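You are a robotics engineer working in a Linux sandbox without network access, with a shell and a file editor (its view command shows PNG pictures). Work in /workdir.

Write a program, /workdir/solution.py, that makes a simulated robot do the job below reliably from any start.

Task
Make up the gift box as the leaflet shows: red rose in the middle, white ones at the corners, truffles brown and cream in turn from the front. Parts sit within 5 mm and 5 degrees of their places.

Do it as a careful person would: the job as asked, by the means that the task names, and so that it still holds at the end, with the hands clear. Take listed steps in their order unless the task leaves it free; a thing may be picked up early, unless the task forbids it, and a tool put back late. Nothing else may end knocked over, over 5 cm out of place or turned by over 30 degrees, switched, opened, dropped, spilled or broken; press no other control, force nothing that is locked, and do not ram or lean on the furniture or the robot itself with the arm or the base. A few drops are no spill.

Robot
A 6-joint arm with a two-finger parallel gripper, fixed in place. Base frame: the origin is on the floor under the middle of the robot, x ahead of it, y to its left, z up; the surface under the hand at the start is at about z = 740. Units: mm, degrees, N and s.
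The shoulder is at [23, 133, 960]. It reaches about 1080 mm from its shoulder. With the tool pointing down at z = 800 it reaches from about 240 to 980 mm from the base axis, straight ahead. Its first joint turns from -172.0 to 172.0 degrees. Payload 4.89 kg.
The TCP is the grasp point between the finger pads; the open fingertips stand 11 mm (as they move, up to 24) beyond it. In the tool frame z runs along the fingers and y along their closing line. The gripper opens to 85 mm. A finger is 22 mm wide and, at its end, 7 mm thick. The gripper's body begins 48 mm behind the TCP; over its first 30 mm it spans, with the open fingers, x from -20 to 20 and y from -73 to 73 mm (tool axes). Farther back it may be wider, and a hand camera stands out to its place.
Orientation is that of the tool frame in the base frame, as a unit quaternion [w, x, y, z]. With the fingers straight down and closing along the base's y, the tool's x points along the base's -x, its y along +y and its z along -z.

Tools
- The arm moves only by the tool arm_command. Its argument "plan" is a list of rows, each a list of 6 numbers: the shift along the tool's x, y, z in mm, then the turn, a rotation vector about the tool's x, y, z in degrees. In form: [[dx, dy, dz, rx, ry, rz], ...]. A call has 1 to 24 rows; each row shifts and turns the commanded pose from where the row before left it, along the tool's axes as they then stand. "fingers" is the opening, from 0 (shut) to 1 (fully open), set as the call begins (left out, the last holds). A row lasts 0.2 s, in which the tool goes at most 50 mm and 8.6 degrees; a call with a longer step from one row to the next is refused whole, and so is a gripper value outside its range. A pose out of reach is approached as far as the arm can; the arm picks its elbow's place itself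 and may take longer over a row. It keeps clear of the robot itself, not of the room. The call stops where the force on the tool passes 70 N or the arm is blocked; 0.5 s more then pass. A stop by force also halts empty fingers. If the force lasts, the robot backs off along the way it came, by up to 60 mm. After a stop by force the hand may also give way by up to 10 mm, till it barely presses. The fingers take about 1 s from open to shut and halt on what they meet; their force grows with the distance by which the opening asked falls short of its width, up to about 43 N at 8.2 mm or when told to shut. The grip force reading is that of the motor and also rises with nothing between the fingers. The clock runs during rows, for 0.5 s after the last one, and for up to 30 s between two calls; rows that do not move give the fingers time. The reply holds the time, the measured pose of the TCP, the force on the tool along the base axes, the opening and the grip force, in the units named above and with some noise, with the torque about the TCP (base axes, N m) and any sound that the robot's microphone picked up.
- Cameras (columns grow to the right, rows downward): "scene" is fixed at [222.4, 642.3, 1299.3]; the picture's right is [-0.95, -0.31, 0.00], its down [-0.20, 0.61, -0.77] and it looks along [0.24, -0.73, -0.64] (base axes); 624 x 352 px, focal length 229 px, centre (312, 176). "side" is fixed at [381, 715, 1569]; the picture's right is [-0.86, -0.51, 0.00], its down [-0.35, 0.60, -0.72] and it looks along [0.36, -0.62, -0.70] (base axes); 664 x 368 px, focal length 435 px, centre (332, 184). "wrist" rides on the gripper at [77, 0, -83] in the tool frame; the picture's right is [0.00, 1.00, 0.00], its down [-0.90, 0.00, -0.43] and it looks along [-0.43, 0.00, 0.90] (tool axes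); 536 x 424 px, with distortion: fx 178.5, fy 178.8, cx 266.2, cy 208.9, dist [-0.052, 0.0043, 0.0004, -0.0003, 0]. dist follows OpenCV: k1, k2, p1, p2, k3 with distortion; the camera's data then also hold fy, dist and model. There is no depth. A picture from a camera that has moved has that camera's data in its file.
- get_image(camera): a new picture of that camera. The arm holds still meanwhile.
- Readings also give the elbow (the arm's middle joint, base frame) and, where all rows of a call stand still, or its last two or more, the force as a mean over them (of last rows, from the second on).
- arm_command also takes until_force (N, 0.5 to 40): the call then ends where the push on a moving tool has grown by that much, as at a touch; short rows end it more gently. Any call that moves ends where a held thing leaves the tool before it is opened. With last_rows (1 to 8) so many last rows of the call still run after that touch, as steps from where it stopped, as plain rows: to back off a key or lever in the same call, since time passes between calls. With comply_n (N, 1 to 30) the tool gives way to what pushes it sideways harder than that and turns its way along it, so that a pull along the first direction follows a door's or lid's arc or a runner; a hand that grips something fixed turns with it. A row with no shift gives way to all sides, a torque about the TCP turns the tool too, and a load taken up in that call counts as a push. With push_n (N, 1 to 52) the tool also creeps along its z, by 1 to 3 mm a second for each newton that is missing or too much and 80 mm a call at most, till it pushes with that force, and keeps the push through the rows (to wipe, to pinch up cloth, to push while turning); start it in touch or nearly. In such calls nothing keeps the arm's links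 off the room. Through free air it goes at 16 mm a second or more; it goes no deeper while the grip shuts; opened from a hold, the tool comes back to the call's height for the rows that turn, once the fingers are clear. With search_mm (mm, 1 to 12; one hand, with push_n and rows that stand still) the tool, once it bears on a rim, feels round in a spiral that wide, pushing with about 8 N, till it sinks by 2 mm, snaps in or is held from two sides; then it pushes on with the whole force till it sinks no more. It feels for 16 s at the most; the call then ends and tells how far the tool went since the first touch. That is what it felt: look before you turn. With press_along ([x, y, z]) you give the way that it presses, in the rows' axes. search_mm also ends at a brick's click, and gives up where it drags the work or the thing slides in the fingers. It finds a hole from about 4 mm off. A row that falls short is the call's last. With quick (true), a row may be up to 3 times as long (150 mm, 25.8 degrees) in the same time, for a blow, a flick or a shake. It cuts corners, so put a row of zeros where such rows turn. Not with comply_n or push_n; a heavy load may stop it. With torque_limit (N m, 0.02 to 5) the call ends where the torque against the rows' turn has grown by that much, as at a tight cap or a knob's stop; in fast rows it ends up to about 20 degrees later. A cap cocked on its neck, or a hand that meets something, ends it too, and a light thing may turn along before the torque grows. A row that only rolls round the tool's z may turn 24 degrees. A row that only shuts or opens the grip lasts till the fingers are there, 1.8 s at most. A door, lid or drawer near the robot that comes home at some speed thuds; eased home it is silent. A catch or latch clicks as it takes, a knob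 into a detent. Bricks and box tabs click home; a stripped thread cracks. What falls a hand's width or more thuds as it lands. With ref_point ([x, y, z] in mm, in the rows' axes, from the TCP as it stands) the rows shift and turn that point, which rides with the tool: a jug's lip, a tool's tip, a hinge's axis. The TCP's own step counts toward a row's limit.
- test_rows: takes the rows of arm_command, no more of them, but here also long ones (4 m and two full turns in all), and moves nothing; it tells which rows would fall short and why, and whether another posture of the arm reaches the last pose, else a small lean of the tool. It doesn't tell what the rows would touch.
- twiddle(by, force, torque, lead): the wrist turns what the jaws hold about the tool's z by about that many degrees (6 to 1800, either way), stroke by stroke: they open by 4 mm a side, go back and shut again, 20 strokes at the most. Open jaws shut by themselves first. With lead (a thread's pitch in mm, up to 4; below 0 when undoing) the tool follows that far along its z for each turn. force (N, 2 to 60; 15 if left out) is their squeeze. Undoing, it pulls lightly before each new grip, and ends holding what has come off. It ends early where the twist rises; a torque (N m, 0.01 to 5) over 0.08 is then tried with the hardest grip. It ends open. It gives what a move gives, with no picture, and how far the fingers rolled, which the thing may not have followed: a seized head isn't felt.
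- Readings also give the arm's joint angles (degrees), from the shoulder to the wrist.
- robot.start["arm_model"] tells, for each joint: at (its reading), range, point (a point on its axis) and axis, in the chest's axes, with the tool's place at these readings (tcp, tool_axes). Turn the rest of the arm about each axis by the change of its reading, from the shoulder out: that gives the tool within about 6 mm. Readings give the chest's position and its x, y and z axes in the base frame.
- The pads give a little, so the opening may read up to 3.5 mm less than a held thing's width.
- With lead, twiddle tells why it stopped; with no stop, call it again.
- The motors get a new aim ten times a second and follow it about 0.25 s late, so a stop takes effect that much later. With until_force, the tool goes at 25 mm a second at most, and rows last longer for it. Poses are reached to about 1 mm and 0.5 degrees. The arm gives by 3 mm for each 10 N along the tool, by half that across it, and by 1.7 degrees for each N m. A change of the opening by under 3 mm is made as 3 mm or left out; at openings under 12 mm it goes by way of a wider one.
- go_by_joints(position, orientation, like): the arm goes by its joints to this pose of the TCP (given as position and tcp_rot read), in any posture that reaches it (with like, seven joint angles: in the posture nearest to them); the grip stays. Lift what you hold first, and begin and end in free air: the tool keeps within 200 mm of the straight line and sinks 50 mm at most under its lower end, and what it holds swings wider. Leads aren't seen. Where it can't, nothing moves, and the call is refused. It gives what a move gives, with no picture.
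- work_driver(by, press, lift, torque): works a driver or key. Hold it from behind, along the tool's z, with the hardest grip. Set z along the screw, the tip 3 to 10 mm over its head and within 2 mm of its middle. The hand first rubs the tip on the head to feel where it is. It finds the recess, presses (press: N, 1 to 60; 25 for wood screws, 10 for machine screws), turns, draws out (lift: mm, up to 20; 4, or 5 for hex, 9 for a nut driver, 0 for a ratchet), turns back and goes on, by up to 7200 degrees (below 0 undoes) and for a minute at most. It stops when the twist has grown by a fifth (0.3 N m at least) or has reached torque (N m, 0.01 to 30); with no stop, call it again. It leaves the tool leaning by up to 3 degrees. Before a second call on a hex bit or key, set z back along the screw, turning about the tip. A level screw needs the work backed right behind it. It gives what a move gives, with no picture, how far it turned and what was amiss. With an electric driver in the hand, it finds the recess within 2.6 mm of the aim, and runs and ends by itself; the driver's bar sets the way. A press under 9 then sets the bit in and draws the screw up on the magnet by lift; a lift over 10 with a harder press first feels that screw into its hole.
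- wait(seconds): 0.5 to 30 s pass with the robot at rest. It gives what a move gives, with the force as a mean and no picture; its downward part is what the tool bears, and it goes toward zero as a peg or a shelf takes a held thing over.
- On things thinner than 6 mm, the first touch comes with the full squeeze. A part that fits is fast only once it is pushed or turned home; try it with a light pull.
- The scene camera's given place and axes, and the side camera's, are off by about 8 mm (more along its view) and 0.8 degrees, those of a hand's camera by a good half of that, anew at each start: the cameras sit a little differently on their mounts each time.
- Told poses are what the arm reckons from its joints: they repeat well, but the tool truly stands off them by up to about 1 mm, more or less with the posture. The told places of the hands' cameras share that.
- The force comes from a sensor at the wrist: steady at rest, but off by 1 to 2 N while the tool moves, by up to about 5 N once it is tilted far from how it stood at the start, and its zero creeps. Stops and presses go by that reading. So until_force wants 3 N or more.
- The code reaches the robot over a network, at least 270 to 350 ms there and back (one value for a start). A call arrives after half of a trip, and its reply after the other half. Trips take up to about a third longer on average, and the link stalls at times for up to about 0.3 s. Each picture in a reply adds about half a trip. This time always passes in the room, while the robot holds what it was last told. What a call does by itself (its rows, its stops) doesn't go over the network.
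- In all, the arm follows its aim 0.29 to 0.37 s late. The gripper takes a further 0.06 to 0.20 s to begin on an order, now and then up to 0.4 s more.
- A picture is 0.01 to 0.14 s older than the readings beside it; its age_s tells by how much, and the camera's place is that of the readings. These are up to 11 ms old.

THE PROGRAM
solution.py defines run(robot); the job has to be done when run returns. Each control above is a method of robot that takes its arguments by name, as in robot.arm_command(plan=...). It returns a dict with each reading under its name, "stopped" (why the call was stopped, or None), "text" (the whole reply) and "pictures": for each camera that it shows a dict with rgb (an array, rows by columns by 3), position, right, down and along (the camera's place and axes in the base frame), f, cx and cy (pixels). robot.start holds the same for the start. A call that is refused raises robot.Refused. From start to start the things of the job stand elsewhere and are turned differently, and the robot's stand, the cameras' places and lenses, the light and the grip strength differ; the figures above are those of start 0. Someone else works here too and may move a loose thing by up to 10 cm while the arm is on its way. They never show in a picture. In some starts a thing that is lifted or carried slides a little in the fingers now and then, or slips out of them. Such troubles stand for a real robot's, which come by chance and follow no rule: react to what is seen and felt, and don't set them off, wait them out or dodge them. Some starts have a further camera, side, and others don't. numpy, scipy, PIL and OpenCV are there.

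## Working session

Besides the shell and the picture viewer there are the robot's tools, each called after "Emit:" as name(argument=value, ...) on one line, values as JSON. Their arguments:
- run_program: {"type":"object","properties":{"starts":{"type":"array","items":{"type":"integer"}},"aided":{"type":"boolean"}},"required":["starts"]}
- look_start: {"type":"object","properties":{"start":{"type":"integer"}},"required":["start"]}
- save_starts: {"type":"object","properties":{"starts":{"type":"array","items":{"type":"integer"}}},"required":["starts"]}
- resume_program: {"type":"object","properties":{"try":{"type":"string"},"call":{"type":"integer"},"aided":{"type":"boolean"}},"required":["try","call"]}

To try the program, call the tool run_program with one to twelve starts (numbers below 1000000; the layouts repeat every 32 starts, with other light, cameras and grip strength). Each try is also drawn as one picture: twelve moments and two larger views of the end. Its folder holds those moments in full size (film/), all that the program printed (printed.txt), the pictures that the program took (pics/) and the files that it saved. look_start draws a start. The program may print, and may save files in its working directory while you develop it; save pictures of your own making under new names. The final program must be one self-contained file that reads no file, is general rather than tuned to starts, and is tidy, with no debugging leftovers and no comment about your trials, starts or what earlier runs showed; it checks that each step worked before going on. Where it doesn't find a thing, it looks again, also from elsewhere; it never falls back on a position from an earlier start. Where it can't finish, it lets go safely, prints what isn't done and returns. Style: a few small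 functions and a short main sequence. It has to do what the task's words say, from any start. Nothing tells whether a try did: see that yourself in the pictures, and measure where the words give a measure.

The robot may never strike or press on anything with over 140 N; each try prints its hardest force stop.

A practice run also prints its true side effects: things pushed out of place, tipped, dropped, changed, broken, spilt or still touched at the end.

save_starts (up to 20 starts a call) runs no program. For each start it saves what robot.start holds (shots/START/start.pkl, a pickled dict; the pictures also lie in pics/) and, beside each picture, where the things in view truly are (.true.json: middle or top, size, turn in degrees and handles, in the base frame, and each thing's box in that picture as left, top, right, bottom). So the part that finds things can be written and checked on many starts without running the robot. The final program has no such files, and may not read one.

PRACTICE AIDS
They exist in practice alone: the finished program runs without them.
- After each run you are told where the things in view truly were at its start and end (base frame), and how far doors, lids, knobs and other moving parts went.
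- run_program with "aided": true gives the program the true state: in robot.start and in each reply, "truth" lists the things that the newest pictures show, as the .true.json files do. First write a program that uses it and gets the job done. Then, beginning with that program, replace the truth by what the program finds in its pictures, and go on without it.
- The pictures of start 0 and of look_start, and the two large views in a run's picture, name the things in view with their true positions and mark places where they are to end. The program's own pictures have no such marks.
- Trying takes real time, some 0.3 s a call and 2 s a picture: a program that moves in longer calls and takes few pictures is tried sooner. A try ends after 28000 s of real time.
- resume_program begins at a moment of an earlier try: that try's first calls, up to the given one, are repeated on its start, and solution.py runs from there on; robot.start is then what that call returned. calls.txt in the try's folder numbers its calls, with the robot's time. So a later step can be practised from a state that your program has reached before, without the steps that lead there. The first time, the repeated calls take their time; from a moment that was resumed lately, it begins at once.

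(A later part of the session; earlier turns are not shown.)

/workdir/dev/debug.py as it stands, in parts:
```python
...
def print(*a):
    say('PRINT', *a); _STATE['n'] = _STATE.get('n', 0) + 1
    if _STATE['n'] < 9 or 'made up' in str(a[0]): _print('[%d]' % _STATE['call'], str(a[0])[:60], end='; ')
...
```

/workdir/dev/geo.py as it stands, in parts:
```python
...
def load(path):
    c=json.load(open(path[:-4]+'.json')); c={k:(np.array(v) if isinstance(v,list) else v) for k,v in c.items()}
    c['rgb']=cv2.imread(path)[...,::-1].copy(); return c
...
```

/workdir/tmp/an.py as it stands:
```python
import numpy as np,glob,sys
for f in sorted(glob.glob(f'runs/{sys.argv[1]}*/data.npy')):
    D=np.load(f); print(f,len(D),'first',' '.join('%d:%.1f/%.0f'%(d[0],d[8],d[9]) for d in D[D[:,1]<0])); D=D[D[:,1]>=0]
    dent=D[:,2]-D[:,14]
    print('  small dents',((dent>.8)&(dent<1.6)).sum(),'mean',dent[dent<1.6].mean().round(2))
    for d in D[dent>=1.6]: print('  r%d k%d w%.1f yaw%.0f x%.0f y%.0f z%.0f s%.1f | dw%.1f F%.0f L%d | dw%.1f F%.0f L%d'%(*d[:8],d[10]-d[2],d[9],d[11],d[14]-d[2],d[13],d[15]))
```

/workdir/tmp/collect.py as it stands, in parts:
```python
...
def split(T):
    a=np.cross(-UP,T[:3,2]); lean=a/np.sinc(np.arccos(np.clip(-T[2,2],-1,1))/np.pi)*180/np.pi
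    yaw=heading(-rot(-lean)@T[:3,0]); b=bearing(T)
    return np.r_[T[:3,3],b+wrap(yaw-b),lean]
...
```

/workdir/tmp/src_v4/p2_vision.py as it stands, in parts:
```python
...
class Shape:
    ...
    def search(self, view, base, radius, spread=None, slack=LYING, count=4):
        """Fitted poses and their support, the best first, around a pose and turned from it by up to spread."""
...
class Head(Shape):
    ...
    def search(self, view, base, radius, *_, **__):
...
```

Emit:
run_program(starts=[156,137,134], aided=true)

```text
start 156: the program ran to its end; ended at 1957 s after 1061 calls; force stops 0; side effects: gift rose0 broken; gift rose2 broken; gift rose3 broken; gift rose4 broken; gift rose5 broken; gift rose6 broken; picture: runs/041_start156/film.png
truly, at the start (base frame, mm): wooden gift box middle [838.0, -34.0, 770.0], turned -93.0 degrees; plywood divider middle [658.0, -47.0, 771.0], turned -12.0 degrees; plastic liner middle [700.0, -327.0, 758.0], turned 180.0 degrees; foam bar middle [926.0, -243.0, 762.0], turned 13.0 degrees; foam bar middle [919.0, -338.0, 762.0], turned 3.0 degrees; foam bar middle [965.0, -425.0, 762.0], turned -4.0 degrees; short rose middle [850.0, 319.0, 795.0], turned -91.0 degrees; short rose middle [926.0, 320.0, 795.0], turned -51.0 degrees; short rose middle [772.0, 170.0, 795.0], turned -11.0 degrees; short rose middle [846.0, 170.0, 795.0], turned 29.0 degrees; short rose middle [924.0, 166.0, 795.0], turned 69.0 degrees; short rose middle [771.0, 321.0, 795.0], turned 109.0 degrees; short rose middle [922.0, 243.0, 795.0], turned 149.0 degrees; short rose middle [772.0, 244.0, 795.0], turned -171.0 degrees; short rose middle [848.0, 243.0, 795.0], turned -131.0 degrees; truffle insert middle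 [774.0, -573.0, 765.0], turned 79.0 degrees
truly, at the end (base frame, mm): wooden gift box middle [838.0, -34.0, 770.0], turned -93.0 degrees; plywood divider middle [658.0, -47.0, 771.0], turned -12.0 degrees; plastic liner middle [700.0, -327.0, 758.0], turned 180.0 degrees; foam bar middle [926.0, -243.0, 762.0], turned 13.0 degrees; foam bar middle [919.0, -338.0, 762.0], turned 3.0 degrees; foam bar middle [965.0, -425.0, 762.0], turned -4.0 degrees; short rose middle [851.0, 320.0, 795.0], turned -88.0 degrees; short rose middle [920.0, 320.0, 795.0], turned -46.0 degrees; short rose middle [770.0, 172.0, 795.0], turned -10.0 degrees; short rose middle [841.0, 168.0, 795.0], turned 37.0 degrees; short rose middle [924.0, 163.0, 794.0], turned 52.0 degrees; short rose middle [770.0, 317.0, 795.0], turned 125.0 degrees; short rose middle [920.0, 239.0, 794.0], turned 135.0 degrees; short rose middle [773.0, 240.0, 795.0], turned -158.0 degrees; short rose middle [849.0, 241.0, 795.0], turned -128.0 degrees; truffle insert middle [774.0, -573.0, 765.0], turned 79.0 degrees

start 137: the program ran to its end; ended at 2433 s after 1314 calls; force stops 0; side effects: gift rose0 broken; gift rose1 broken; gift rose2 broken; gift rose3 broken; gift rose4 broken; gift rose5 broken; picture: runs/041_start137/film.png
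truly, at the start (base frame, mm): wooden gift box middle [749.0, -88.0, 770.0], turned -91.0 degrees; plywood divider middle [604.0, -75.0, 771.0], turned 14.0 degrees; plastic liner middle [670.0, -354.0, 758.0], turned -92.0 degrees; foam bar middle [856.0, -289.0, 762.0], turned 3.0 degrees; foam bar middle [960.0, -422.0, 762.0], turned 23.0 degrees; foam bar middle [870.0, -586.0, 762.0], turned 107.0 degrees; short rose middle [758.0, 277.0, 795.0], turned -75.0 degrees; short rose middle [831.0, 299.0, 795.0], turned -35.0 degrees; short rose middle [725.0, 112.0, 795.0], turned 5.0 degrees; short rose middle [796.0, 132.0, 795.0], turned 45.0 degrees; short rose middle [873.0, 150.0, 795.0], turned 85.0 degrees; short rose middle [682.0, 256.0, 795.0], turned 125.0 degrees; short rose middle [849.0, 224.0, 795.0], turned 165.0 degrees; short rose middle [704.0, 183.0, 795.0], turned -155.0 degrees; short rose middle [777.0, 203.0, 795.0], turned -115.0 degrees; truffle insert middle [693.0, -583.0, 765.0], turned 79.0 degrees
truly, at the end (base frame, mm): wooden gift box middle [749.0, -88.0, 770.0], turned -91.0 degrees; plywood divider middle [604.0, -75.0, 771.0], turned 14.0 degrees; plastic liner middle [670.0, -354.0, 758.0], turned -92.0 degrees; foam bar middle [856.0, -289.0, 762.0], turned 3.0 degrees; foam bar middle [960.0, -422.0, 762.0], turned 23.0 degrees; foam bar middle [870.0, -586.0, 762.0], turned 107.0 degrees; short rose middle [756.0, 279.0, 795.0], turned -75.0 degrees; short rose middle [826.0, 300.0, 795.0], turned -36.0 degrees; short rose middle [722.0, 113.0, 795.0], turned 7.0 degrees; short rose middle [792.0, 130.0, 795.0], turned 57.0 degrees; short rose middle [872.0, 149.0, 795.0], turned 86.0 degrees; short rose middle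 [683.0, 252.0, 795.0], turned 141.0 degrees; short rose middle [847.0, 221.0, 795.0], turned 158.0 degrees; short rose middle [705.0, 181.0, 795.0], turned -140.0 degrees; short rose middle [778.0, 202.0, 795.0], turned -96.0 degrees; truffle insert middle [693.0, -583.0, 765.0], turned 79.0 degrees

start 134: the program ran to its end; ended at 2556 s after 1339 calls; force stops 0; side effects: gift rose0 broken; gift rose7 broken; gift rose8 broken; picture: runs/041_start134/film.png
truly, at the start (base frame, mm): wooden gift box middle [707.0, -51.0, 770.0], turned -88.0 degrees; plywood divider middle [539.0, -98.0, 771.0], turned -6.0 degrees; plastic liner middle [584.0, -305.0, 758.0], turned -85.0 degrees; foam bar middle [810.0, -242.0, 762.0], turned -3.0 degrees; foam bar middle [821.0, -352.0, 762.0], turned -13.0 degrees; foam bar middle [782.0, -547.0, 762.0], turned -157.0 degrees; short rose middle [714.0, 297.0, 795.0], turned -97.0 degrees; short rose middle [789.0, 290.0, 795.0], turned -57.0 degrees; short rose middle [621.0, 157.0, 795.0], turned -17.0 degrees; short rose middle [695.0, 149.0, 795.0], turned 23.0 degrees; short rose middle [773.0, 137.0, 795.0], turned 63.0 degrees; short rose middle [636.0, 306.0, 795.0], turned 103.0 degrees; short rose middle [778.0, 214.0, 795.0], turned 143.0 degrees; short rose middle [629.0, 230.0, 795.0], turned -177.0 degrees; short rose middle [704.0, 221.0, 795.0], turned -137.0 degrees; truffle insert middle [600.0, -568.0, 765.0], turned -153.0 degrees
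truly, at the end (base frame, mm): wooden gift box middle [707.0, -51.0, 770.0], turned -88.0 degrees; plywood divider middle [539.0, -98.0, 771.0], turned -6.0 degrees; plastic liner middle [584.0, -305.0, 758.0], turned -85.0 degrees; foam bar middle [810.0, -242.0, 762.0], turned -3.0 degrees; foam bar middle [821.0, -352.0, 762.0], turned -13.0 degrees; foam bar middle [782.0, -547.0, 762.0], turned -157.0 degrees; short rose middle [715.0, 296.0, 795.0], turned -101.0 degrees; short rose middle [788.0, 290.0, 795.0], turned -54.0 degrees; short rose middle [621.0, 155.0, 795.0], turned -29.0 degrees; short rose middle [691.0, 145.0, 795.0], turned 34.0 degrees; short rose middle [772.0, 133.0, 795.0], turned 61.0 degrees; short rose middle [636.0, 301.0, 795.0], turned 116.0 degrees; short rose middle [778.0, 209.0, 795.0], turned 152.0 degrees; short rose middle [630.0, 226.0, 795.0], turned -164.0 degrees; short rose middle [707.0, 219.0, 795.0], turned -118.0 degrees; truffle insert middle [600.0, -568.0, 765.0], turned -153.0 degrees
```

```bash
cd /workdir; python3 tmp/an.py 041
```

```text
runs/041_start134/data.npy 207 first 4:33.8/9 8:33.8/11 0:33.8/10 6:33.8/10 8:33.1/8 7:33.5/8 5:32.8/6 3:33.5/8 1:33.5/8
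  small dents 11 mean 0.09
runs/041_start137/data.npy 207 first 4:33.5/14 2:33.5/13 8:34.0/14 0:33.5/14 6:33.5/14 7:33.2/11 5:32.8/10 3:33.2/10 1:33.5/10
  small dents 23 mean 0.14
  r2 k0 w35.6 yaw9 x-2 y-0 z-8 s5.8 | dw-0.2 F14 L0 | dw-1.7 F7 L0
  r8 k3 w34.4 yaw12 x2 y0 z-8 s6.7 | dw0.7 F19 L0 | dw-1.7 F7 L0
  r0 k0 w35.7 yaw-11 x-3 y-0 z0 s6.8 | dw-0.4 F16 L0 | dw-2.4 F8 L0
  r6 k6 w33.6 yaw-11 x3 y-2 z0 s6.4 | dw0.5 F18 L0 | dw-2.0 F7 L0
  r7 k2 w34.3 yaw-14 x-4 y2 z-8 s6.3 | dw1.9 F19 L0 | dw-2.0 F7 L0
  r5 k3 w32.8 yaw-9 x-2 y1 z0 s6.7 | dw1.0 F19 L0 | dw-1.6 F8 L0
  r3 k6 w32.0 yaw-14 x-4 y2 z7 s6.9 | dw2.2 F21 L0 | dw-1.7 F7 L0
runs/041_start156/data.npy 163 first 4:32.8/10 2:33.2/15 8:32.5/11 0:32.8/12 6:33.2/11 7:33.2/10 5:32.8/10 3:32.5/8 1:34.0/17
  small dents 17 mean 0.18
  r2 k1 w34.7 yaw-13 x3 y1 z7 s6.9 | dw0.5 F17 L0 | dw-1.9 F8 L0
  r8 k1 w32.7 yaw-14 x-2 y-2 z0 s6.0 | dw0.0 F14 L0 | dw-2.3 F6 L0
  r8 k5 w31.1 yaw7 x1 y-3 z0 s6.8 | dw-0.4 F17 L0 | dw-2.3 F8 L0
  r6 k0 w35.0 yaw-9 x-0 y3 z7 s6.3 | dw-0.1 F15 L0 | dw-2.3 F7 L0
  r6 k5 w31.6 yaw-10 x1 y-1 z0 s6.4 | dw1.6 F19 L0 | dw-1.8 F14 L0
  r6 k10 w29.8 yaw-12 x-3 y-0 z-8 s5.8 | dw1.9 F20 L0 | dw-2.4 F5 L0
  r7 k1 w33.5 yaw5 x4 y-3 z0 s4.7 | dw-4.3 F0 L0 | dw-3.1 F15 L0
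  r5 k0 w34.3 yaw-12 x0 y2 z0 s6.4 | dw0.5 F17 L0 | dw-4.3 F0 L1
  r3 k0 w33.8 yaw-12 x2 y-1 z0 s6.7 | dw-0.2 F15 L0 | dw-4.0 F2 L1
  r3 k1 w29.9 yaw6 x3 y-3 z0 s4.0 | dw1.2 F2 L1 | dw-1.6 F9 L0
  r1 k6 w36.3 yaw7 x1 y2 z0 s4.0 | dw-2.8 F2 L1 | dw-1.7 F16 L0
  r1 k9 w34.6 yaw6 x2 y2 z0 s4.8 | dw-2.8 F4 L1 | dw-1.7 F15 L0
  r1 k13 w32.0 yaw5 x-3 y-2 z7 s4.9 | dw-0.0 F30 L0 | dw-1.7 F7 L0
```

```bash
cd /workdir; cat > tmp/an2.py <<'P'
import numpy as np,glob,sys
np.set_printoptions(precision=1,suppress=True,linewidth=200)
for st in ('134','137'):
  D=np.load(f'runs/041_start{st}/data.npy'); D=D[(D[:,1]>=0)&(D[:,1]<(22 if st=='134' else 5))]
  for name,ids in (('white',(0,2,6,8)),('pink',(1,3,5,7)),('red',(4,))):
    d=D[np.isin(D[:,0],ids)]; dw=d[:,10]-d[:,2]
    print(st,name,' '.join('%d:%.1f'%(a+3,dw[(d[:,3]>=a)&(d[:,3]<a+6)].mean()) for a in range(-15,15,6) if ((d[:,3]>=a)&(d[:,3]<a+6)).any()),'| z',[round(dw[d[:,6]==z].mean(),1) for z in (-8,0,7) if (d[:,6]==z).any()])
D=np.load('runs/041_start134/data.npy')
for i in range(9): print(i,' '.join('%.0f'%(10*x-300) for x in D[D[:,0]==i][:,14]))
P
python3 tmp/an2.py 2>&1 | sed 's/np.float64//g'; python3 - <<'P'
import glob,re,numpy as np
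R={}
for f in glob.glob('/workdir/runs/0[23]*/log.txt'):
    p=None
    for l in open(f):
        if 'INSTALL' in l: p=l.split('INSTALL ')[1].strip()
        m=re.search(r'grip 29.5 -> ([\d.]+) f([\d.]+)',l)
        if m and p and float(m[2])>3: R.setdefault(p,[]).append(float(m[1])+float(m[2])/6.2)
for k,v in R.items(): print(k,len(v),np.percentile(v,[0,5,25,50,75,95,100]).round(1))
P
```

```text
134 white -12:0.4 -6:-0.1 0:-0.1 6:0.2 12:1.4 | z [(0.7), (0.4), (0.2)]
134 pink -12:1.9 -6:0.9 0:-0.3 6:-0.6 12:0.4 | z [(0.9), (0.6), (0.1)]
134 red -12:0.6 -6:0.2 0:0.1 6:-0.1 12:-0.2 | z [(0.2), (0.3), (0.1)]
137 white -12:0.9 -6:0.4 0:0.1 6:-0.3 12:0.1 | z [(0.3), (0.1), (0.7)]
137 pink -12:1.8 -6:0.5 0:0.0 6:-0.6 12:-1.1 | z [(0.4), (0.0), (-0.0)]
137 red -12:1.8 6:0.2 12:-0.6 | z [(0.1), (-0.1), (0.6)]
0 54 53 54 48 51 52 48 48 41 39 42 32 33 30 33 37 34 30 33 35 34 35 33
1 48 43 33 30 23 25 28 24 27 26 26 25 14 28 26 26 23 24 15 19 16 15 15
2 
3 48 41 30 26 20 14 29 26 20 21 17 28 28 29 19 15 11 9 11 10 11 9 8
4 52 55 54 57 51 55 55 57 51 54 54 54 53 55 51 52 52 53 48 52 51 52 51
5 38 42 40 46 41 47 43 38 37 23 31 29 25 28 26 26 23 18 15 15 19 16 15
6 54 53 54 54 54 53 55 51 53 51 50 52 56 55 54 50 50 48 51 50 50 44 44
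7 47 36 35 31 31 27 26 22 24 17 18 26 22 24 22 11 17 13 13 8 11 13 15
8 55 63 54 55 54 53 54 49 48 52 50 51 52 49 53 53 51 51 52 52 47 47 53 44 45 38 30 37 33 33 36 32 32 37 29 29 31 33 25 32 32 27 32 31 28 30
red rose 15 [34.  34.1 35.3 35.7 35.8 36.  36. ]
white rose 53 [33.6 34.5 35.2 35.7 35.9 36.3 36.8]
pink rose 48 [33.9 34.  34.3 34.5 34.8 35.5 36. ]
```

```bash
cd /workdir && cat build.sh && wc -l src/*.py && cat src/p1*.py src/p4*.py
```

```text
#!/bin/bash
# build.sh final | build.sh [python statements]   (RES(run, call) resumes from a saved state)
cd /workdir; cat src/p[0-9]_*.py > solution.py
if [ "$1" != final ]; then cat dev/debug.py >> solution.py
python3 - "$@" <<'P'
import sys,glob,pickle,re
for a in sys.argv[1:]:
    m=re.match(r'RES\((\S+),(\d+)\)',a)
    if m:
        S=pickle.load(open(glob.glob(f'runs/{m[1]}*')[0]+'/states.pkl','rb')); a='_RESUME = %r'%S[int(m[2])]
    open('solution.py','a').write(a+'\n')
P
fi
python3 -c "import solution" && wc -l solution.py; rm -rf __pycache__ log.txt
   71 src/p1_geometry.py
  304 src/p2_vision.py
  112 src/p3_fallen.py
  190 src/p4_arm.py
  107 src/p5_parts.py
  185 src/p6_bench.py
  286 src/p7_job.py
 1255 total
from dataclasses import dataclass, replace
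from itertools import combinations, product

import cv2
import numpy as np
from scipy import ndimage
from scipy.spatial.transform import Rotation

# ---------------------------------------------------------------- geometry (mm, degrees)

X, Y, UP = np.eye(3)
TABLE = 740
inv = np.linalg.inv
norm = np.linalg.norm


def rot(vector):
    return Rotation.from_rotvec(vector, degrees=True).as_matrix()


def rotvec(matrix):
    return Rotation.from_matrix(matrix).as_rotvec(degrees=True)


def unit(angle):
    return np.array([np.cos(np.radians(angle)), np.sin(np.radians(angle)), 0])


def heading(vector):
    return np.degrees(np.arctan2(vector[1], vector[0]))


def wrap(angle, period=360):
    return (angle + period / 2) % period - period / 2


def frame(position=(0, 0, 0), axes=np.eye(3)):
    pose = np.eye(4)
    pose[:3, :3], pose[:3, 3] = axes, position
    return pose


def flat(x=0, y=0, z=0, yaw=0):
    return frame((x, y, z), rot(UP * yaw))


def nudge(six):
    return frame(six[:3], rot(six[3:]))


def shifted(pose, vector):
    return frame(at(pose) + vector, pose[:3, :3])


def at(pose):
    return pose[:3, 3]


def yaw_of(pose):
    return heading(pose[:3, 0])


def carry(pose, points):
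    return np.asarray(points, float) @ pose[:3, :3].T + at(pose)


def apart(a, b):
    """Distance of two points, seen from above."""
    return norm(np.subtract(a[:2], b[:2]))


# ---------------------------------------------------------------- the arm

AXIS = np.array([60., 0, 960])      # the first joint, at the shoulder's height
MAST = 107                          # how far that joint turns before the arm meets its mast
CAMERA = np.array([77., 0, -82])    # in the tool frame
GRIPPER = [[12, y, 26] for y in (-16, 16)] + [[22, y, -45] for y in (-75, 75)]    # its outline when shut
CRUISE = TABLE + 225                # the TCP's height at which a load clears everything


class Trouble(Exception):
    """A step didn't go as it should."""


class Astray(Trouble):
    """A part is neither in the hand nor in its place, but somewhere near a spot."""

    def __init__(self, text, spot):
        super().__init__(text)
        self.spot = spot


def hand(position, yaw, lean=(0, 0, 0)):
    """A pose of the TCP with the fingers down, closing across yaw, and the camera behind them."""
    return frame(position, rot(lean) @ rot(UP * yaw) @ np.diag([-1., 1, -1]))


def posture(pose):
    """The first joint's angle at a pose, and the span from the shoulder to the forearm's end."""
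    wrist = at(pose) - 242 * pose[:3, 2] - AXIS
    bearing = heading(wrist) - np.degrees(np.arcsin(134 / max(norm(wrist[:2]), 134)))
    side = unit(bearing + 90)
    link = np.cross(side, pose[:3, 2])
    return bearing, norm(wrist - 134 * side + 100 * link / norm(link))


def reachable(pose):
    """Within the arm's length, and short of the mast behind it."""
    bearing, span = posture(pose)
    return abs(bearing) < MAST and span < 808


def hard_way(pose):
    """The heading in which a pose lies out of reach: outward, or round towards the mast."""
    bearing = posture(pose)[0]
    return heading(at(pose) - AXIS) + 90 * np.sign(bearing) * (abs(bearing) >= MAST)


def leaned(pose):
    """The pose with the least lean that the arm needs to get there."""
    axis = -unit(hard_way(pose) + 90)
    poses = (frame(at(pose), rot(angle * axis) @ pose[:3, :3]) for angle in range(45))
    return next((p for p in poses if reachable(p)), pose)


def coordinates(pose):
    """Position, yaw and lean, with the yaw counted so that the last joint stays in its range."""
    axis = np.cross(-UP, pose[:3, 2])
    lean = np.degrees(axis / np.sinc(np.arccos(np.clip(-pose[2, 2], -1, 1)) / np.pi))
    bearing = posture(pose)[0]
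    return np.r_[at(pose), bearing + wrap(heading(-rot(-lean) @ pose[:3, 0]) - bearing), lean]


def twist(pose):
    """About the last joint's angle at a pose."""
    return posture(pose)[0] - coordinates(pose)[3]


def clearance(pose, gap, points):
    """The least distance from the hand to things that stand up to these points."""
    x, y, z = carry(inv(pose), points).T
    up = fingertip(gap) - z
    half_width = np.minimum(gap / 2 + np.interp(up, [6, 8, 38, 60], [7, 12.5, 12.5, 40]), 75)
    half_depth = np.interp(-z, [30, 48, 78, 80], [11, 20, 20, 40])
    to_fingers = np.maximum.reduce([abs(x) - half_depth, abs(y) - half_width, -up])
    to_camera = np.maximum(np.hypot(x - CAMERA[0], y) - 32, z - CAMERA[2] - 22)
    return np.minimum(to_fingers, to_camera).min()


def effort(pose, gap, points):
    """How awkward a pose of the hand is, by its lean, the wrist's twist and the lack of room."""
    lean, turn = norm(coordinates(pose)[4:]), abs(twist(pose))
    if lean > 66 or turn > 165 or not all(reachable(p) and posture(p)[1] > 300 for p in (pose, pose @ flat(z=-45))):
        return np.inf
    return lean / 12 + turn / 60 - min(clearance(pose, gap, points), 12)


class Arm:
    def __init__(self, robot):
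        self.robot, self.mount = robot, np.eye(4)
        self.offsets = []       # of the TCP's place, as the camera's data give it, from its readings
        self.load = None        # the held part's pose in the hand
        self.read(robot.start)

    def read(self, reply):
        self.reading = frame(reply['position'], Rotation.from_quat(np.roll(reply['tcp_rot'], -1)).as_matrix())
        self.pose = shifted(self.reading, np.mean(self.offsets or [0], axis=0))
        self.gap, self.squeeze = reply['finger_gap'], reply['grasp_force']
        if self.load is not None and not self.holding:      # the part may only have shifted to a narrower place
            load, self.load = self.load, None
            self.grip(max(self.gap - 4, 0))
            if not self.holding:
                raise Astray('the part slipped out of the fingers', at(self.pose @ load))
            self.load = load
        return reply

    @property
    def holding(self):
        return self.gap > .8 and self.squeeze > 1.5

    def move(self, *goals, step=42, **options):
        """Goes straight through the goals. Tells whether nothing stopped it."""
        marks, path = [coordinates(p) for p in (self.pose, *goals)], [self.pose]
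        for a, b in zip(marks, marks[1:]):
            turn = abs(b[3] - a[3]) + norm(b[4:] - a[4:])
            count = int(np.ceil(max(norm(b[:3] - a[:3]) / step, turn / 8)))
            path += [hand(q[:3], q[3], q[4:]) for q in np.linspace(a, b, count + 1)[1:]]
        rows = [np.r_[at(d), rotvec(d[:3, :3])].tolist() for d in (inv(a) @ b for a, b in zip(path, path[1:]))]
        for i in range(0, len(rows), 24):
            stopped = self.read(self.robot.arm_command(plan=rows[i:i + 24], **options))['stopped']
            if stopped:     # a part that only shifts in the fingers stops the call too
                return 'left the tool' in stopped and len(goals) == 1 and self.move(*goals, step=step, **options)
        return True

    def go(self, *goals, **options):
        """A move through free air, which has to arrive."""
        if not self.move(*goals, **options) or norm(at(self.pose) - at(goals[-1])) > 12:
            raise Trouble('the arm fell short of its goal')

    def travel(self, goal, cruise=CRUISE):
        """Up to a safe height, across and down to the goal. Long ways keep to the nearer end's radius."""
        distance = apart(at(self.pose), at(goal))
        if distance < 25 and abs(twist(goal) - twist(self.pose)) < 25:
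            return self.go(goal)
        way = [shifted(p, UP * max(cruise - p[2, 3], 0)) for p in (self.pose, goal)]
        near, far = sorted(way, key=lambda p: norm(at(p)[:2]))
        excess = norm(at(far)[:2]) - norm(at(near)[:2])
        if excess > 60 and distance > excess + 60:
            way.insert(1, shifted(far, -excess * unit(posture(far)[0])))
        self.go(*map(leaned, way), goal)

    def settle(self, goal):
        """Takes up what a move has left over."""
        for _ in range(3):
            error = inv(self.pose) @ goal
            if norm(at(error)[:2]) < .5 and norm(at(error)) < 1.5 and norm(rotvec(error[:3, :3])) < .3:
                return
            self.go(goal, step=10)

    def lower(self, goal, step=5, force=4):
        """Goes slowly until it touches something. Gives the height that is left."""
        self.move(goal, step=step, until_force=force)
        return self.pose[2, 3] - goal[2, 3]

    def enter(self, goal, depth):
        """Lines up over an opening that deep and goes in until it touches. Gives the height that is left."""
        entry = shifted(goal, UP * (depth + 5))
        if self.lower(entry, step=3) < 2:
            self.settle(entry)
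            self.lower(goal, step=np.clip(depth / 14, 1, 2.5))
        return self.pose[2, 3] - goal[2, 3]

    def rise(self, height, step=42):
        self.go(leaned(shifted(self.pose, UP * height)), step=step)

    def grip(self, gap):
        self.read(self.robot.arm_command(plan=[[0.] * 6], fingers=gap / 85))

    def release(self, by):
        self.load = None
        self.grip(min(self.gap + by, 85))
        self.go(leaned(self.pose @ flat(z=-40)), step=15)

    def look(self):
        picture = self.robot.get_image(camera='wrist')['pictures']['wrist']
        self.offsets.append(picture['position'] - carry(self.reading, CAMERA))
        self.pose = shifted(self.reading, self.offsets[-1])
        return View(picture, self.pose, self.gap, self.mount)

    def look_at(self, point, height, yaw=None, off=5, lean=0):
        """A picture from over a point, or from as near as the arm gets. The point lies off degrees ahead."""
        if yaw is None:
            yaw = heading(point) + np.clip(wrap(coordinates(self.pose)[3] - heading(point)), -160, 140)
        axes = hand(point, yaw, lean * unit(yaw))[:3, :3]
        pose = frame(point - axes @ (height * rot(-off * Y)[:, 2] + CAMERA), axes)
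        while not reachable(pose):
            pose = shifted(pose, -5 * unit(hard_way(pose)))
        self.travel(pose)
        return self.look()
```

```bash
cd /workdir && cat src/p5*.py src/p6*.py
```

```text
# ---------------------------------------------------------------- the parts and the leaflet's steps
# The box's x runs to the right and its y to the back, as seen from its label.

WELLS = (-65.6, -26.8, 12.1, 50.9)      # along the insert, from the front
SLOT = 80.4                             # the card's place along the insert
ROWS = (-56, 0, 56)                     # the roses' grid
FLOOR = 8                               # the box's

BOX = Shape(rectangle(268, 194, 60, wall=60) + rectangle(252, 178, 60, way=-1)[::2], 60, (0, 0, 1), 'white')
PLATE = Shape(rectangle(230, 60, 4), 4, (0, 0, 1), 'white')
BOARD = Shape(rectangle(6, 175, 50), 50, (0, 1, 0), 'wood', inset=3, grain=2)
TRAY = Shape(rectangle(168, 174, 36, wall=36, corner=9), 36, (-1, 0, .8), 'black', twins=(flat(yaw=90),))
RIM = Shape(rectangle(168, 174, 36, corner=9, sides=(-X, Y, -Y)), 36, (-.33, -.33, -.33), 'black')
HOLES = [probe for x in ROWS for probe in circle(9, 43, -1, (x, 0), 8)]
FOAM = Shape(rectangle(159, 54, 44, wall=44) + HOLES, 44, (-.8, 1, -.2), 'green')
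CUPS = [probe for y in WELLS for probe in circle(29, 38, -1, (0, y))]
GOLD = Shape(edge([28.5, -8, 38], X, 152, 38) + edge([-28.5, -8, 38], -X, 152, 38)
             + edge([0, -87, 38], -Y, 50, 38) + edge([0, 87, 50], Y, 50, 50)
             + edge([0, SLOT - 1.6, 50], Y, 50) + edge([0, SLOT + 1.6, 50], -Y, 50) + CUPS,
             38, (0, 1, -1), 'gold', period=360, inset=2.5, twins=(flat(y=WELLS[0] + WELLS[3], yaw=180),))
PAPER = Strip(rectangle(2, 55, 60), 60, None, 'pale', period=360, grain=.7)
HOLDER = [[x, y, 13.5] for x in range(-13, 48, 10) for y in range(-50, 51, 10)]     # its top, from the card in it


@dataclass(eq=False)
class Part:
    name: str
    shape: Shape
    foot: float             # its height over the table while it waits
    grips: list             # (x, y, yaw) of the hand on it
    depth: float            # of the fingertips below its top
    width: float            # between the fingers
    opening: float          # to take it
    closing: float          # the opening to ask for, which sets the squeeze
    release: float          # how far the fingers open to let go
    sink: float             # how far the hand takes it down into the box or the part that takes it
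    short: float            # how far short of that it may be felt to stop
    drop: float = 0         # how far it then slides by itself, where there's no room for the fingers
    lift: float = 100       # its height over the table while it's carried
    boxed: Shape = None     # how it looks in the box, if different
    beside: tuple = ()      # a shape next to which it waits, and the places there
    block: Block = None     # its bulk, to find and lift it after a fall

    def __post_init__(self):
        self.boxed = self.boxed or self.shape

    def grasp(self, grip):
        """The hand's pose on the part."""
        return hand([*grip[:2], self.shape.top - self.depth + fingertip(self.width)], grip[2])

    def holds(self):
        """All ways to hold its block, the usual ones among them."""
        usual = (inv(self.block.middle) @ self.grasp(grip) for grip in self.grips)
        return [*self.block.holds(), *(Hold(pose, pose, self.width, self.opening, -8) for pose in usual)]


def truffle(name, channel, colour, x):
    ring = Shape(circle(14.6, 30) + circle(9.6, 30, -1), 30, channel, colour, 1, spots=circle(4, 30), grain=1)
    return Part(name, ring, 3.5, [(0, 0, 90)], 16.5, 25.6, 38, 21, 6, sink=13, short=4, drop=3.5, lift=120,
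                beside=(PLATE, flat(x), flat(-x)))


def rose(colour, yaw):
    head = Head(circle(50, 92, wall=25), 92, None, colour, spots=circle(10, 92) + circle(22, 92), grain=1.5)
    return Part(colour + ' rose', head, 5, [(0, 0, yaw)], 28, 34, 52, 29.5, 8, sink=45, short=9, lift=130)


DIVIDER = Part('divider', BOARD, 6, [(0, 0, 90)], 25, 6, 20, 0, 8, sink=52, short=20,
               boxed=replace(BOARD, channel=(1, 0, -1)), block=Block((175, 6, 50), 90))
LINER = Part('liner', TRAY, 0, [(82.6, 0, 90)], 17, 2.8, 20, 0, 11, sink=20, short=4, drop=32,
             boxed=RIM, block=Block((168, 174, 36), hollow=True))
BAR = Part('foam bar', FOAM, 0, [(0, 0, 0)], 17, 47.6, 62, 44, 10, sink=25, short=4, drop=23,
           boxed=replace(FOAM, edges=rectangle(159, 54, 44, sides=(X, -X)) + HOLES), block=Block((159, 54, 44), 0, HOLES))
INSERT = Part('insert', GOLD, 0, [(0, -7.35, 180), (0, -7.35, 0)], 14, 16.4, 30, 0, 11, sink=52, short=20,
              block=Block((174, 57, 38), 90, CUPS, topsy=False))
CARD = Part('card', PAPER, 6.5, [(0, 0, 90), (0, 0, -90)], 20, 1.6, 20, 0, 12, sink=12, short=6, lift=120,
            boxed=Shape(edge([.8, 0, 60], X, 50), 60, (0, 0, 1), 'pale', inset=3),
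            beside=(BOARD, flat(-33)))
BROWN = truffle('brown truffle', (1, 0, -.8), 'brown', 29)
CREAM = truffle('cream truffle', (0, -.5, -.5), 'pale', 87)
RED, WHITE, PINK = rose('red', 4), rose('white', 8), rose('pink', 0)


@dataclass(eq=False)
class Step:
    part: Part
    place: np.ndarray       # on its base
    base: 'Step' = None     # the step whose part takes it; the box if None
    way: tuple = ()         # poses on its base through which it goes in, if not straight down


def tuck(row):
    """A bar's way into the loose liner: the left end dips in and draws the liner up to it, then the right follows."""
    marks = (4, .95, 62, 8), (4, .95, 40, 8), (-4.2, .95, 40, 8), (-4.2, .95, 27, 0), (1.5, 1, 27, 0)
    return [nudge([x, share * row, z, 0, -tilt, 0]) for x, share, z, tilt in marks]


def leaflet():
    liner, insert = Step(LINER, flat(-38.3, 0, FLOOR)), Step(INSERT, flat(95, 0, FLOOR))
    bars = {row: Step(BAR, flat(0, row, 4), liner, tuck(row)) for row in sorted(ROWS, key=abs, reverse=True)}
    truffles = [Step(part, flat(0, y, 22), insert) for part, y in zip((BROWN, CREAM, BROWN, CREAM), WELLS)]
    card = Step(CARD, flat(0, SLOT, 38, 90), insert)
    roses = [Step(part, flat(x, 0, -1, 45), bars[row]) for off_middle, part in ((0, RED), (2, WHITE), (1, PINK))
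             for row in ROWS[::-1] for x in ROWS if np.count_nonzero([x, row]) == off_middle]
    return [Step(DIVIDER, flat(56, 0, FLOOR)), liner, *bars.values(), insert, *truffles, card, *roses]


# ---------------------------------------------------------------- finding things

@dataclass(eq=False)
class Sighting:
    shape: Shape
    pose: np.ndarray
    support: float
    failures: int = 0       # of the hand to take the thing


class Bench:
    """What the camera has found: the box, the parts in it and the loose ones around it."""

    def __init__(self, arm):
        self.arm, self.box, self.built, self.loose = arm, None, {}, []
        self.last = {}          # for each shape, where one was last looked for
        self.roses = []         # where roses have been seen; they stand together

    def find_box(self):
        ahead = heading(at(self.arm.pose if self.box is None else self.box))
        for turn in (0, -30, 30, -60, 60, 15, -15, 45, -45):
            spot = flat(*740 * unit(ahead + turn)[:2], TABLE)
            view = self.arm.look_at(at(spot), 430, ahead + turn)
            for pose, support in BOX.search(view, spot, 300, slack=FREE)[:1]:
                if support > (.45 if self.built else .65):
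                    facing = heading(at(pose)) - 90
                    self.box = flat(*at(pose)[:2], TABLE, facing + wrap(yaw_of(pose) - facing, 180))
                    return
        raise Trouble('the box is not in sight')

    def calibrate(self):
        """Finds how the camera sits on the hand, from views all round the box."""
        for _ in range(3):
            self.find_box()
            views = []
            for height, yaw, lean, x in ((240, 90, 0, 0), (240, -90, 0, 0), (150, -45, -15, 0), (170, 0, 0, 50),
                                         (170, 0, 0, -50), (150, 45, 15, 0)):
                middle = carry(self.box, [x, 0, BOX.top])
                views.append(self.arm.look_at(middle, height, yaw_of(self.box) + 90 + yaw, lean=lean))
                found = BOX.search(views[-1], self.box, 25, 5, FREE)[:1] or [(self.box, 0)]
                self.arm.mount, self.box = calibrate(views, BOX, [self.box] * (len(views) - 1) + [found[0][0]])
                if min(BOX.fit(view, self.box, KNOWN)[1] for view in views) < .6:
                    break
            else:
                self.home = self.box
                return
        raise Trouble('the views of the box disagree')

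    def on_table(self, pose):
        """Whether a place is neither in the box nor on the leaflet behind it."""
        x, y, _ = abs(carry(inv(self.box), at(pose)))
        across, back, _ = carry(inv(self.home), at(pose))
        return (x > 134 or y > 97) and back < 135 + 1.2 * max(abs(across) - 150, 0)

    def survey(self, parts, radius=800, turn=0):
        """Looks over the whole table for these parts."""
        wanted = {part.shape: part.foot for part in parts if part.shape.grain > 1} | {PLATE: 0}
        self.loose = [s for s in self.loose if s.shape not in wanted]
        for offset in (27, 9, -9, -27, -45):
            azimuth = heading(at(self.home)) + offset + turn
            spot = radius * unit(azimuth) + UP * TABLE
            view = self.arm.look_at(spot, 390, azimuth - 90, off=0)
            for shape, foot in wanted.items():
                for pose, support in shape.search(view, frame(spot + UP * foot), 380, count=6):
                    if support > .6 and self.on_table(pose):
                        self.note(Sighting(shape, pose, support - apart(at(pose), spot) / 3000))
        roses = self.sightings(RED.shape, WHITE.shape, PINK.shape)
        self.roses += [at(rose.pose) for rose in roses]
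        self.loose = [s for s in self.loose if s not in roses or apart(at(s.pose), np.median(self.roses, axis=0)) < 250]
        for plate in self.sightings(PLATE)[:1]:
            self.note_beside(plate, parts)

    def note(self, new):
        same = [s for s in self.loose if s.shape is new.shape and apart(at(s.pose), at(new.pose)) < 35]
        self.loose = [s for s in self.loose if s not in same] + [max([new, *same], key=lambda s: s.support)]

    def sightings(self, *shapes):
        """The likeliest first, and among sure ones the nearest."""
        return sorted((s for s in self.loose if s.shape in shapes),
                      key=lambda s: (s.failures, -min(s.support, .75), norm(at(s.pose))))

    def look_closely(self, shape, pose, radius=130):
        """The pose of a thing that should be near this one, from straight above it; or None."""
        height = max(TABLE + 250 - pose[2, 3] - shape.top, 150)
        for rise in (0, 110):
            for _ in range(3):
                view = self.arm.look_at(carry(pose, UP * shape.top), height + rise)
                found = [p for p, support in shape.search(view, pose, radius)
                         if support > .65 and self.on_table(p) == self.on_table(pose)]
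                if not found:
                    break
                nearest = min(found, key=lambda p: apart(at(p), at(pose)) // 20)
                shift, pose, rise = apart(at(nearest), at(pose)), nearest, 0
                if shift < 12:
                    return pose
        return None

    def confirm(self, sighting):
        pose = self.look_closely(sighting.shape, sighting.pose)
        self.last[sighting.shape] = sighting.pose if pose is None else pose
        if pose is None:
            self.loose.remove(sighting)
        else:
            sighting.pose, sighting.support = pose, 1
        return pose is not None

    def locate(self, part, parts):
        """A fresh sighting of a part. Looks over the table again, from elsewhere, where it's missing."""
        for again in ((740, 9), (860, -9), None):
            for sighting in self.sightings(part.shape, part.boxed):
                if self.confirm(sighting):
                    return sighting
            if again:
                self.survey(parts, *again)
        if part.block and part.shape in self.last:
            raise Astray(f'no {part.name} stands upright', at(self.last[part.shape]))
        raise Trouble(f'no {part.name} is in sight')

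    def note_beside(self, sighting, parts):
        """Notes the parts that wait next to a thing, whose x is taken to point away from the robot."""
        base = sighting.pose @ flat(yaw=180 * (sighting.pose[:3, 0] @ at(sighting.pose) < 0))
        for part in parts:
            if part.beside[:1] == (sighting.shape,) and not self.sightings(part.shape):
                lift = UP * (TABLE + part.foot - base[2, 3])
                self.loose += [Sighting(part.shape, shifted(base @ spot, lift), 1) for spot in part.beside[1:]]

    def obstacles(self, but=None):
        """Points on the tops of all other things, and on the leaflet."""
        leaflet = [[x, 150 + .5 * z, z] for x in range(-260, 261, 20) for z in range(0, 261, 20)]
        loose = [carry(s.pose, s.shape.points) for s in self.loose if s is not but and s.support > .7]
        loose += [carry(s.pose, HOLDER) for s in self.sightings(PAPER)]
        built = [carry(self.box @ pose, step.part.shape.points) for step, pose in self.built.items()]
        return np.vstack([carry(self.home, leaflet), carry(self.box, BOX.points), *loose, *built])

    def see_box(self, view):
        """Updates the box's pose from a view. Tells whether it was there."""
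        for step, pose in self.built.items():
            if isinstance(step.part.shape, Head):
                view.cover(step.part.shape.corners(self.box @ pose))
        found = [BOX.fit(view, self.box, least=.2)]
        if found[0][1] < .75:
            found += BOX.search(view, self.box, 130, 45)
        pose, support = max(found, key=lambda f: f[1])
        if support > .6:
            self.box = pose
        return support > .6

    def see_built(self, view, step, slack=KNOWN):
        for other, pose in self.built.items():
            if other.base is step:
                view.cover(other.part.shape.corners(self.box @ pose))
        pose, support = step.part.boxed.fit(view, self.box @ self.built[step], slack, least=.2)
        if support > .5:
            self.built[step] = inv(self.box) @ pose
        return support > .5

    def view_from_side(self, spot, turn, side, shape):
        """A picture of a spot on the table, without the hand and the known things of a shape."""
        yaw = heading(spot) + turn
        view = self.arm.look_at(np.r_[spot[:2], TABLE] + 130 * side * unit(yaw + 90), 300, yaw, off=7)
        view.cover(carry(view.tool, GRIPPER))
        others = [s.pose for s in self.sightings(shape) if s.support > .7]
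        for pose in others + [self.box @ pose for step, pose in self.built.items() if step.part.shape is shape]:
            view.cover(shape.corners(pose))
        return view

    def hunt(self, part, spot):
        """The pose of the middle of a part that has fallen near a spot."""
        self.arm.rise(40)
        self.arm.grip(0)
        self.see_box(self.arm.look_at(carry(self.box, UP * BOX.top), 260))
        for turn in (45, 20, 70):
            views = [self.view_from_side(spot, turn - back, side, part.shape)
                     for back, side in ((0, 1), (0, -1), (45, 0), (90, -1), (90, 1))]
            middle, score = part.block.find(views, part.shape.colour, self.box, spot)
            if score > .6 and apart(at(middle), spot) < 90:
                return middle
            spot = at(middle) if score > .6 else spot
        raise Trouble(f'the fallen {part.name} is not in sight')

    def place(self, step):
        """Where a step's part belongs, in the base frame."""
        return self.box @ self.built.get(step.base, np.eye(4)) @ step.place
```

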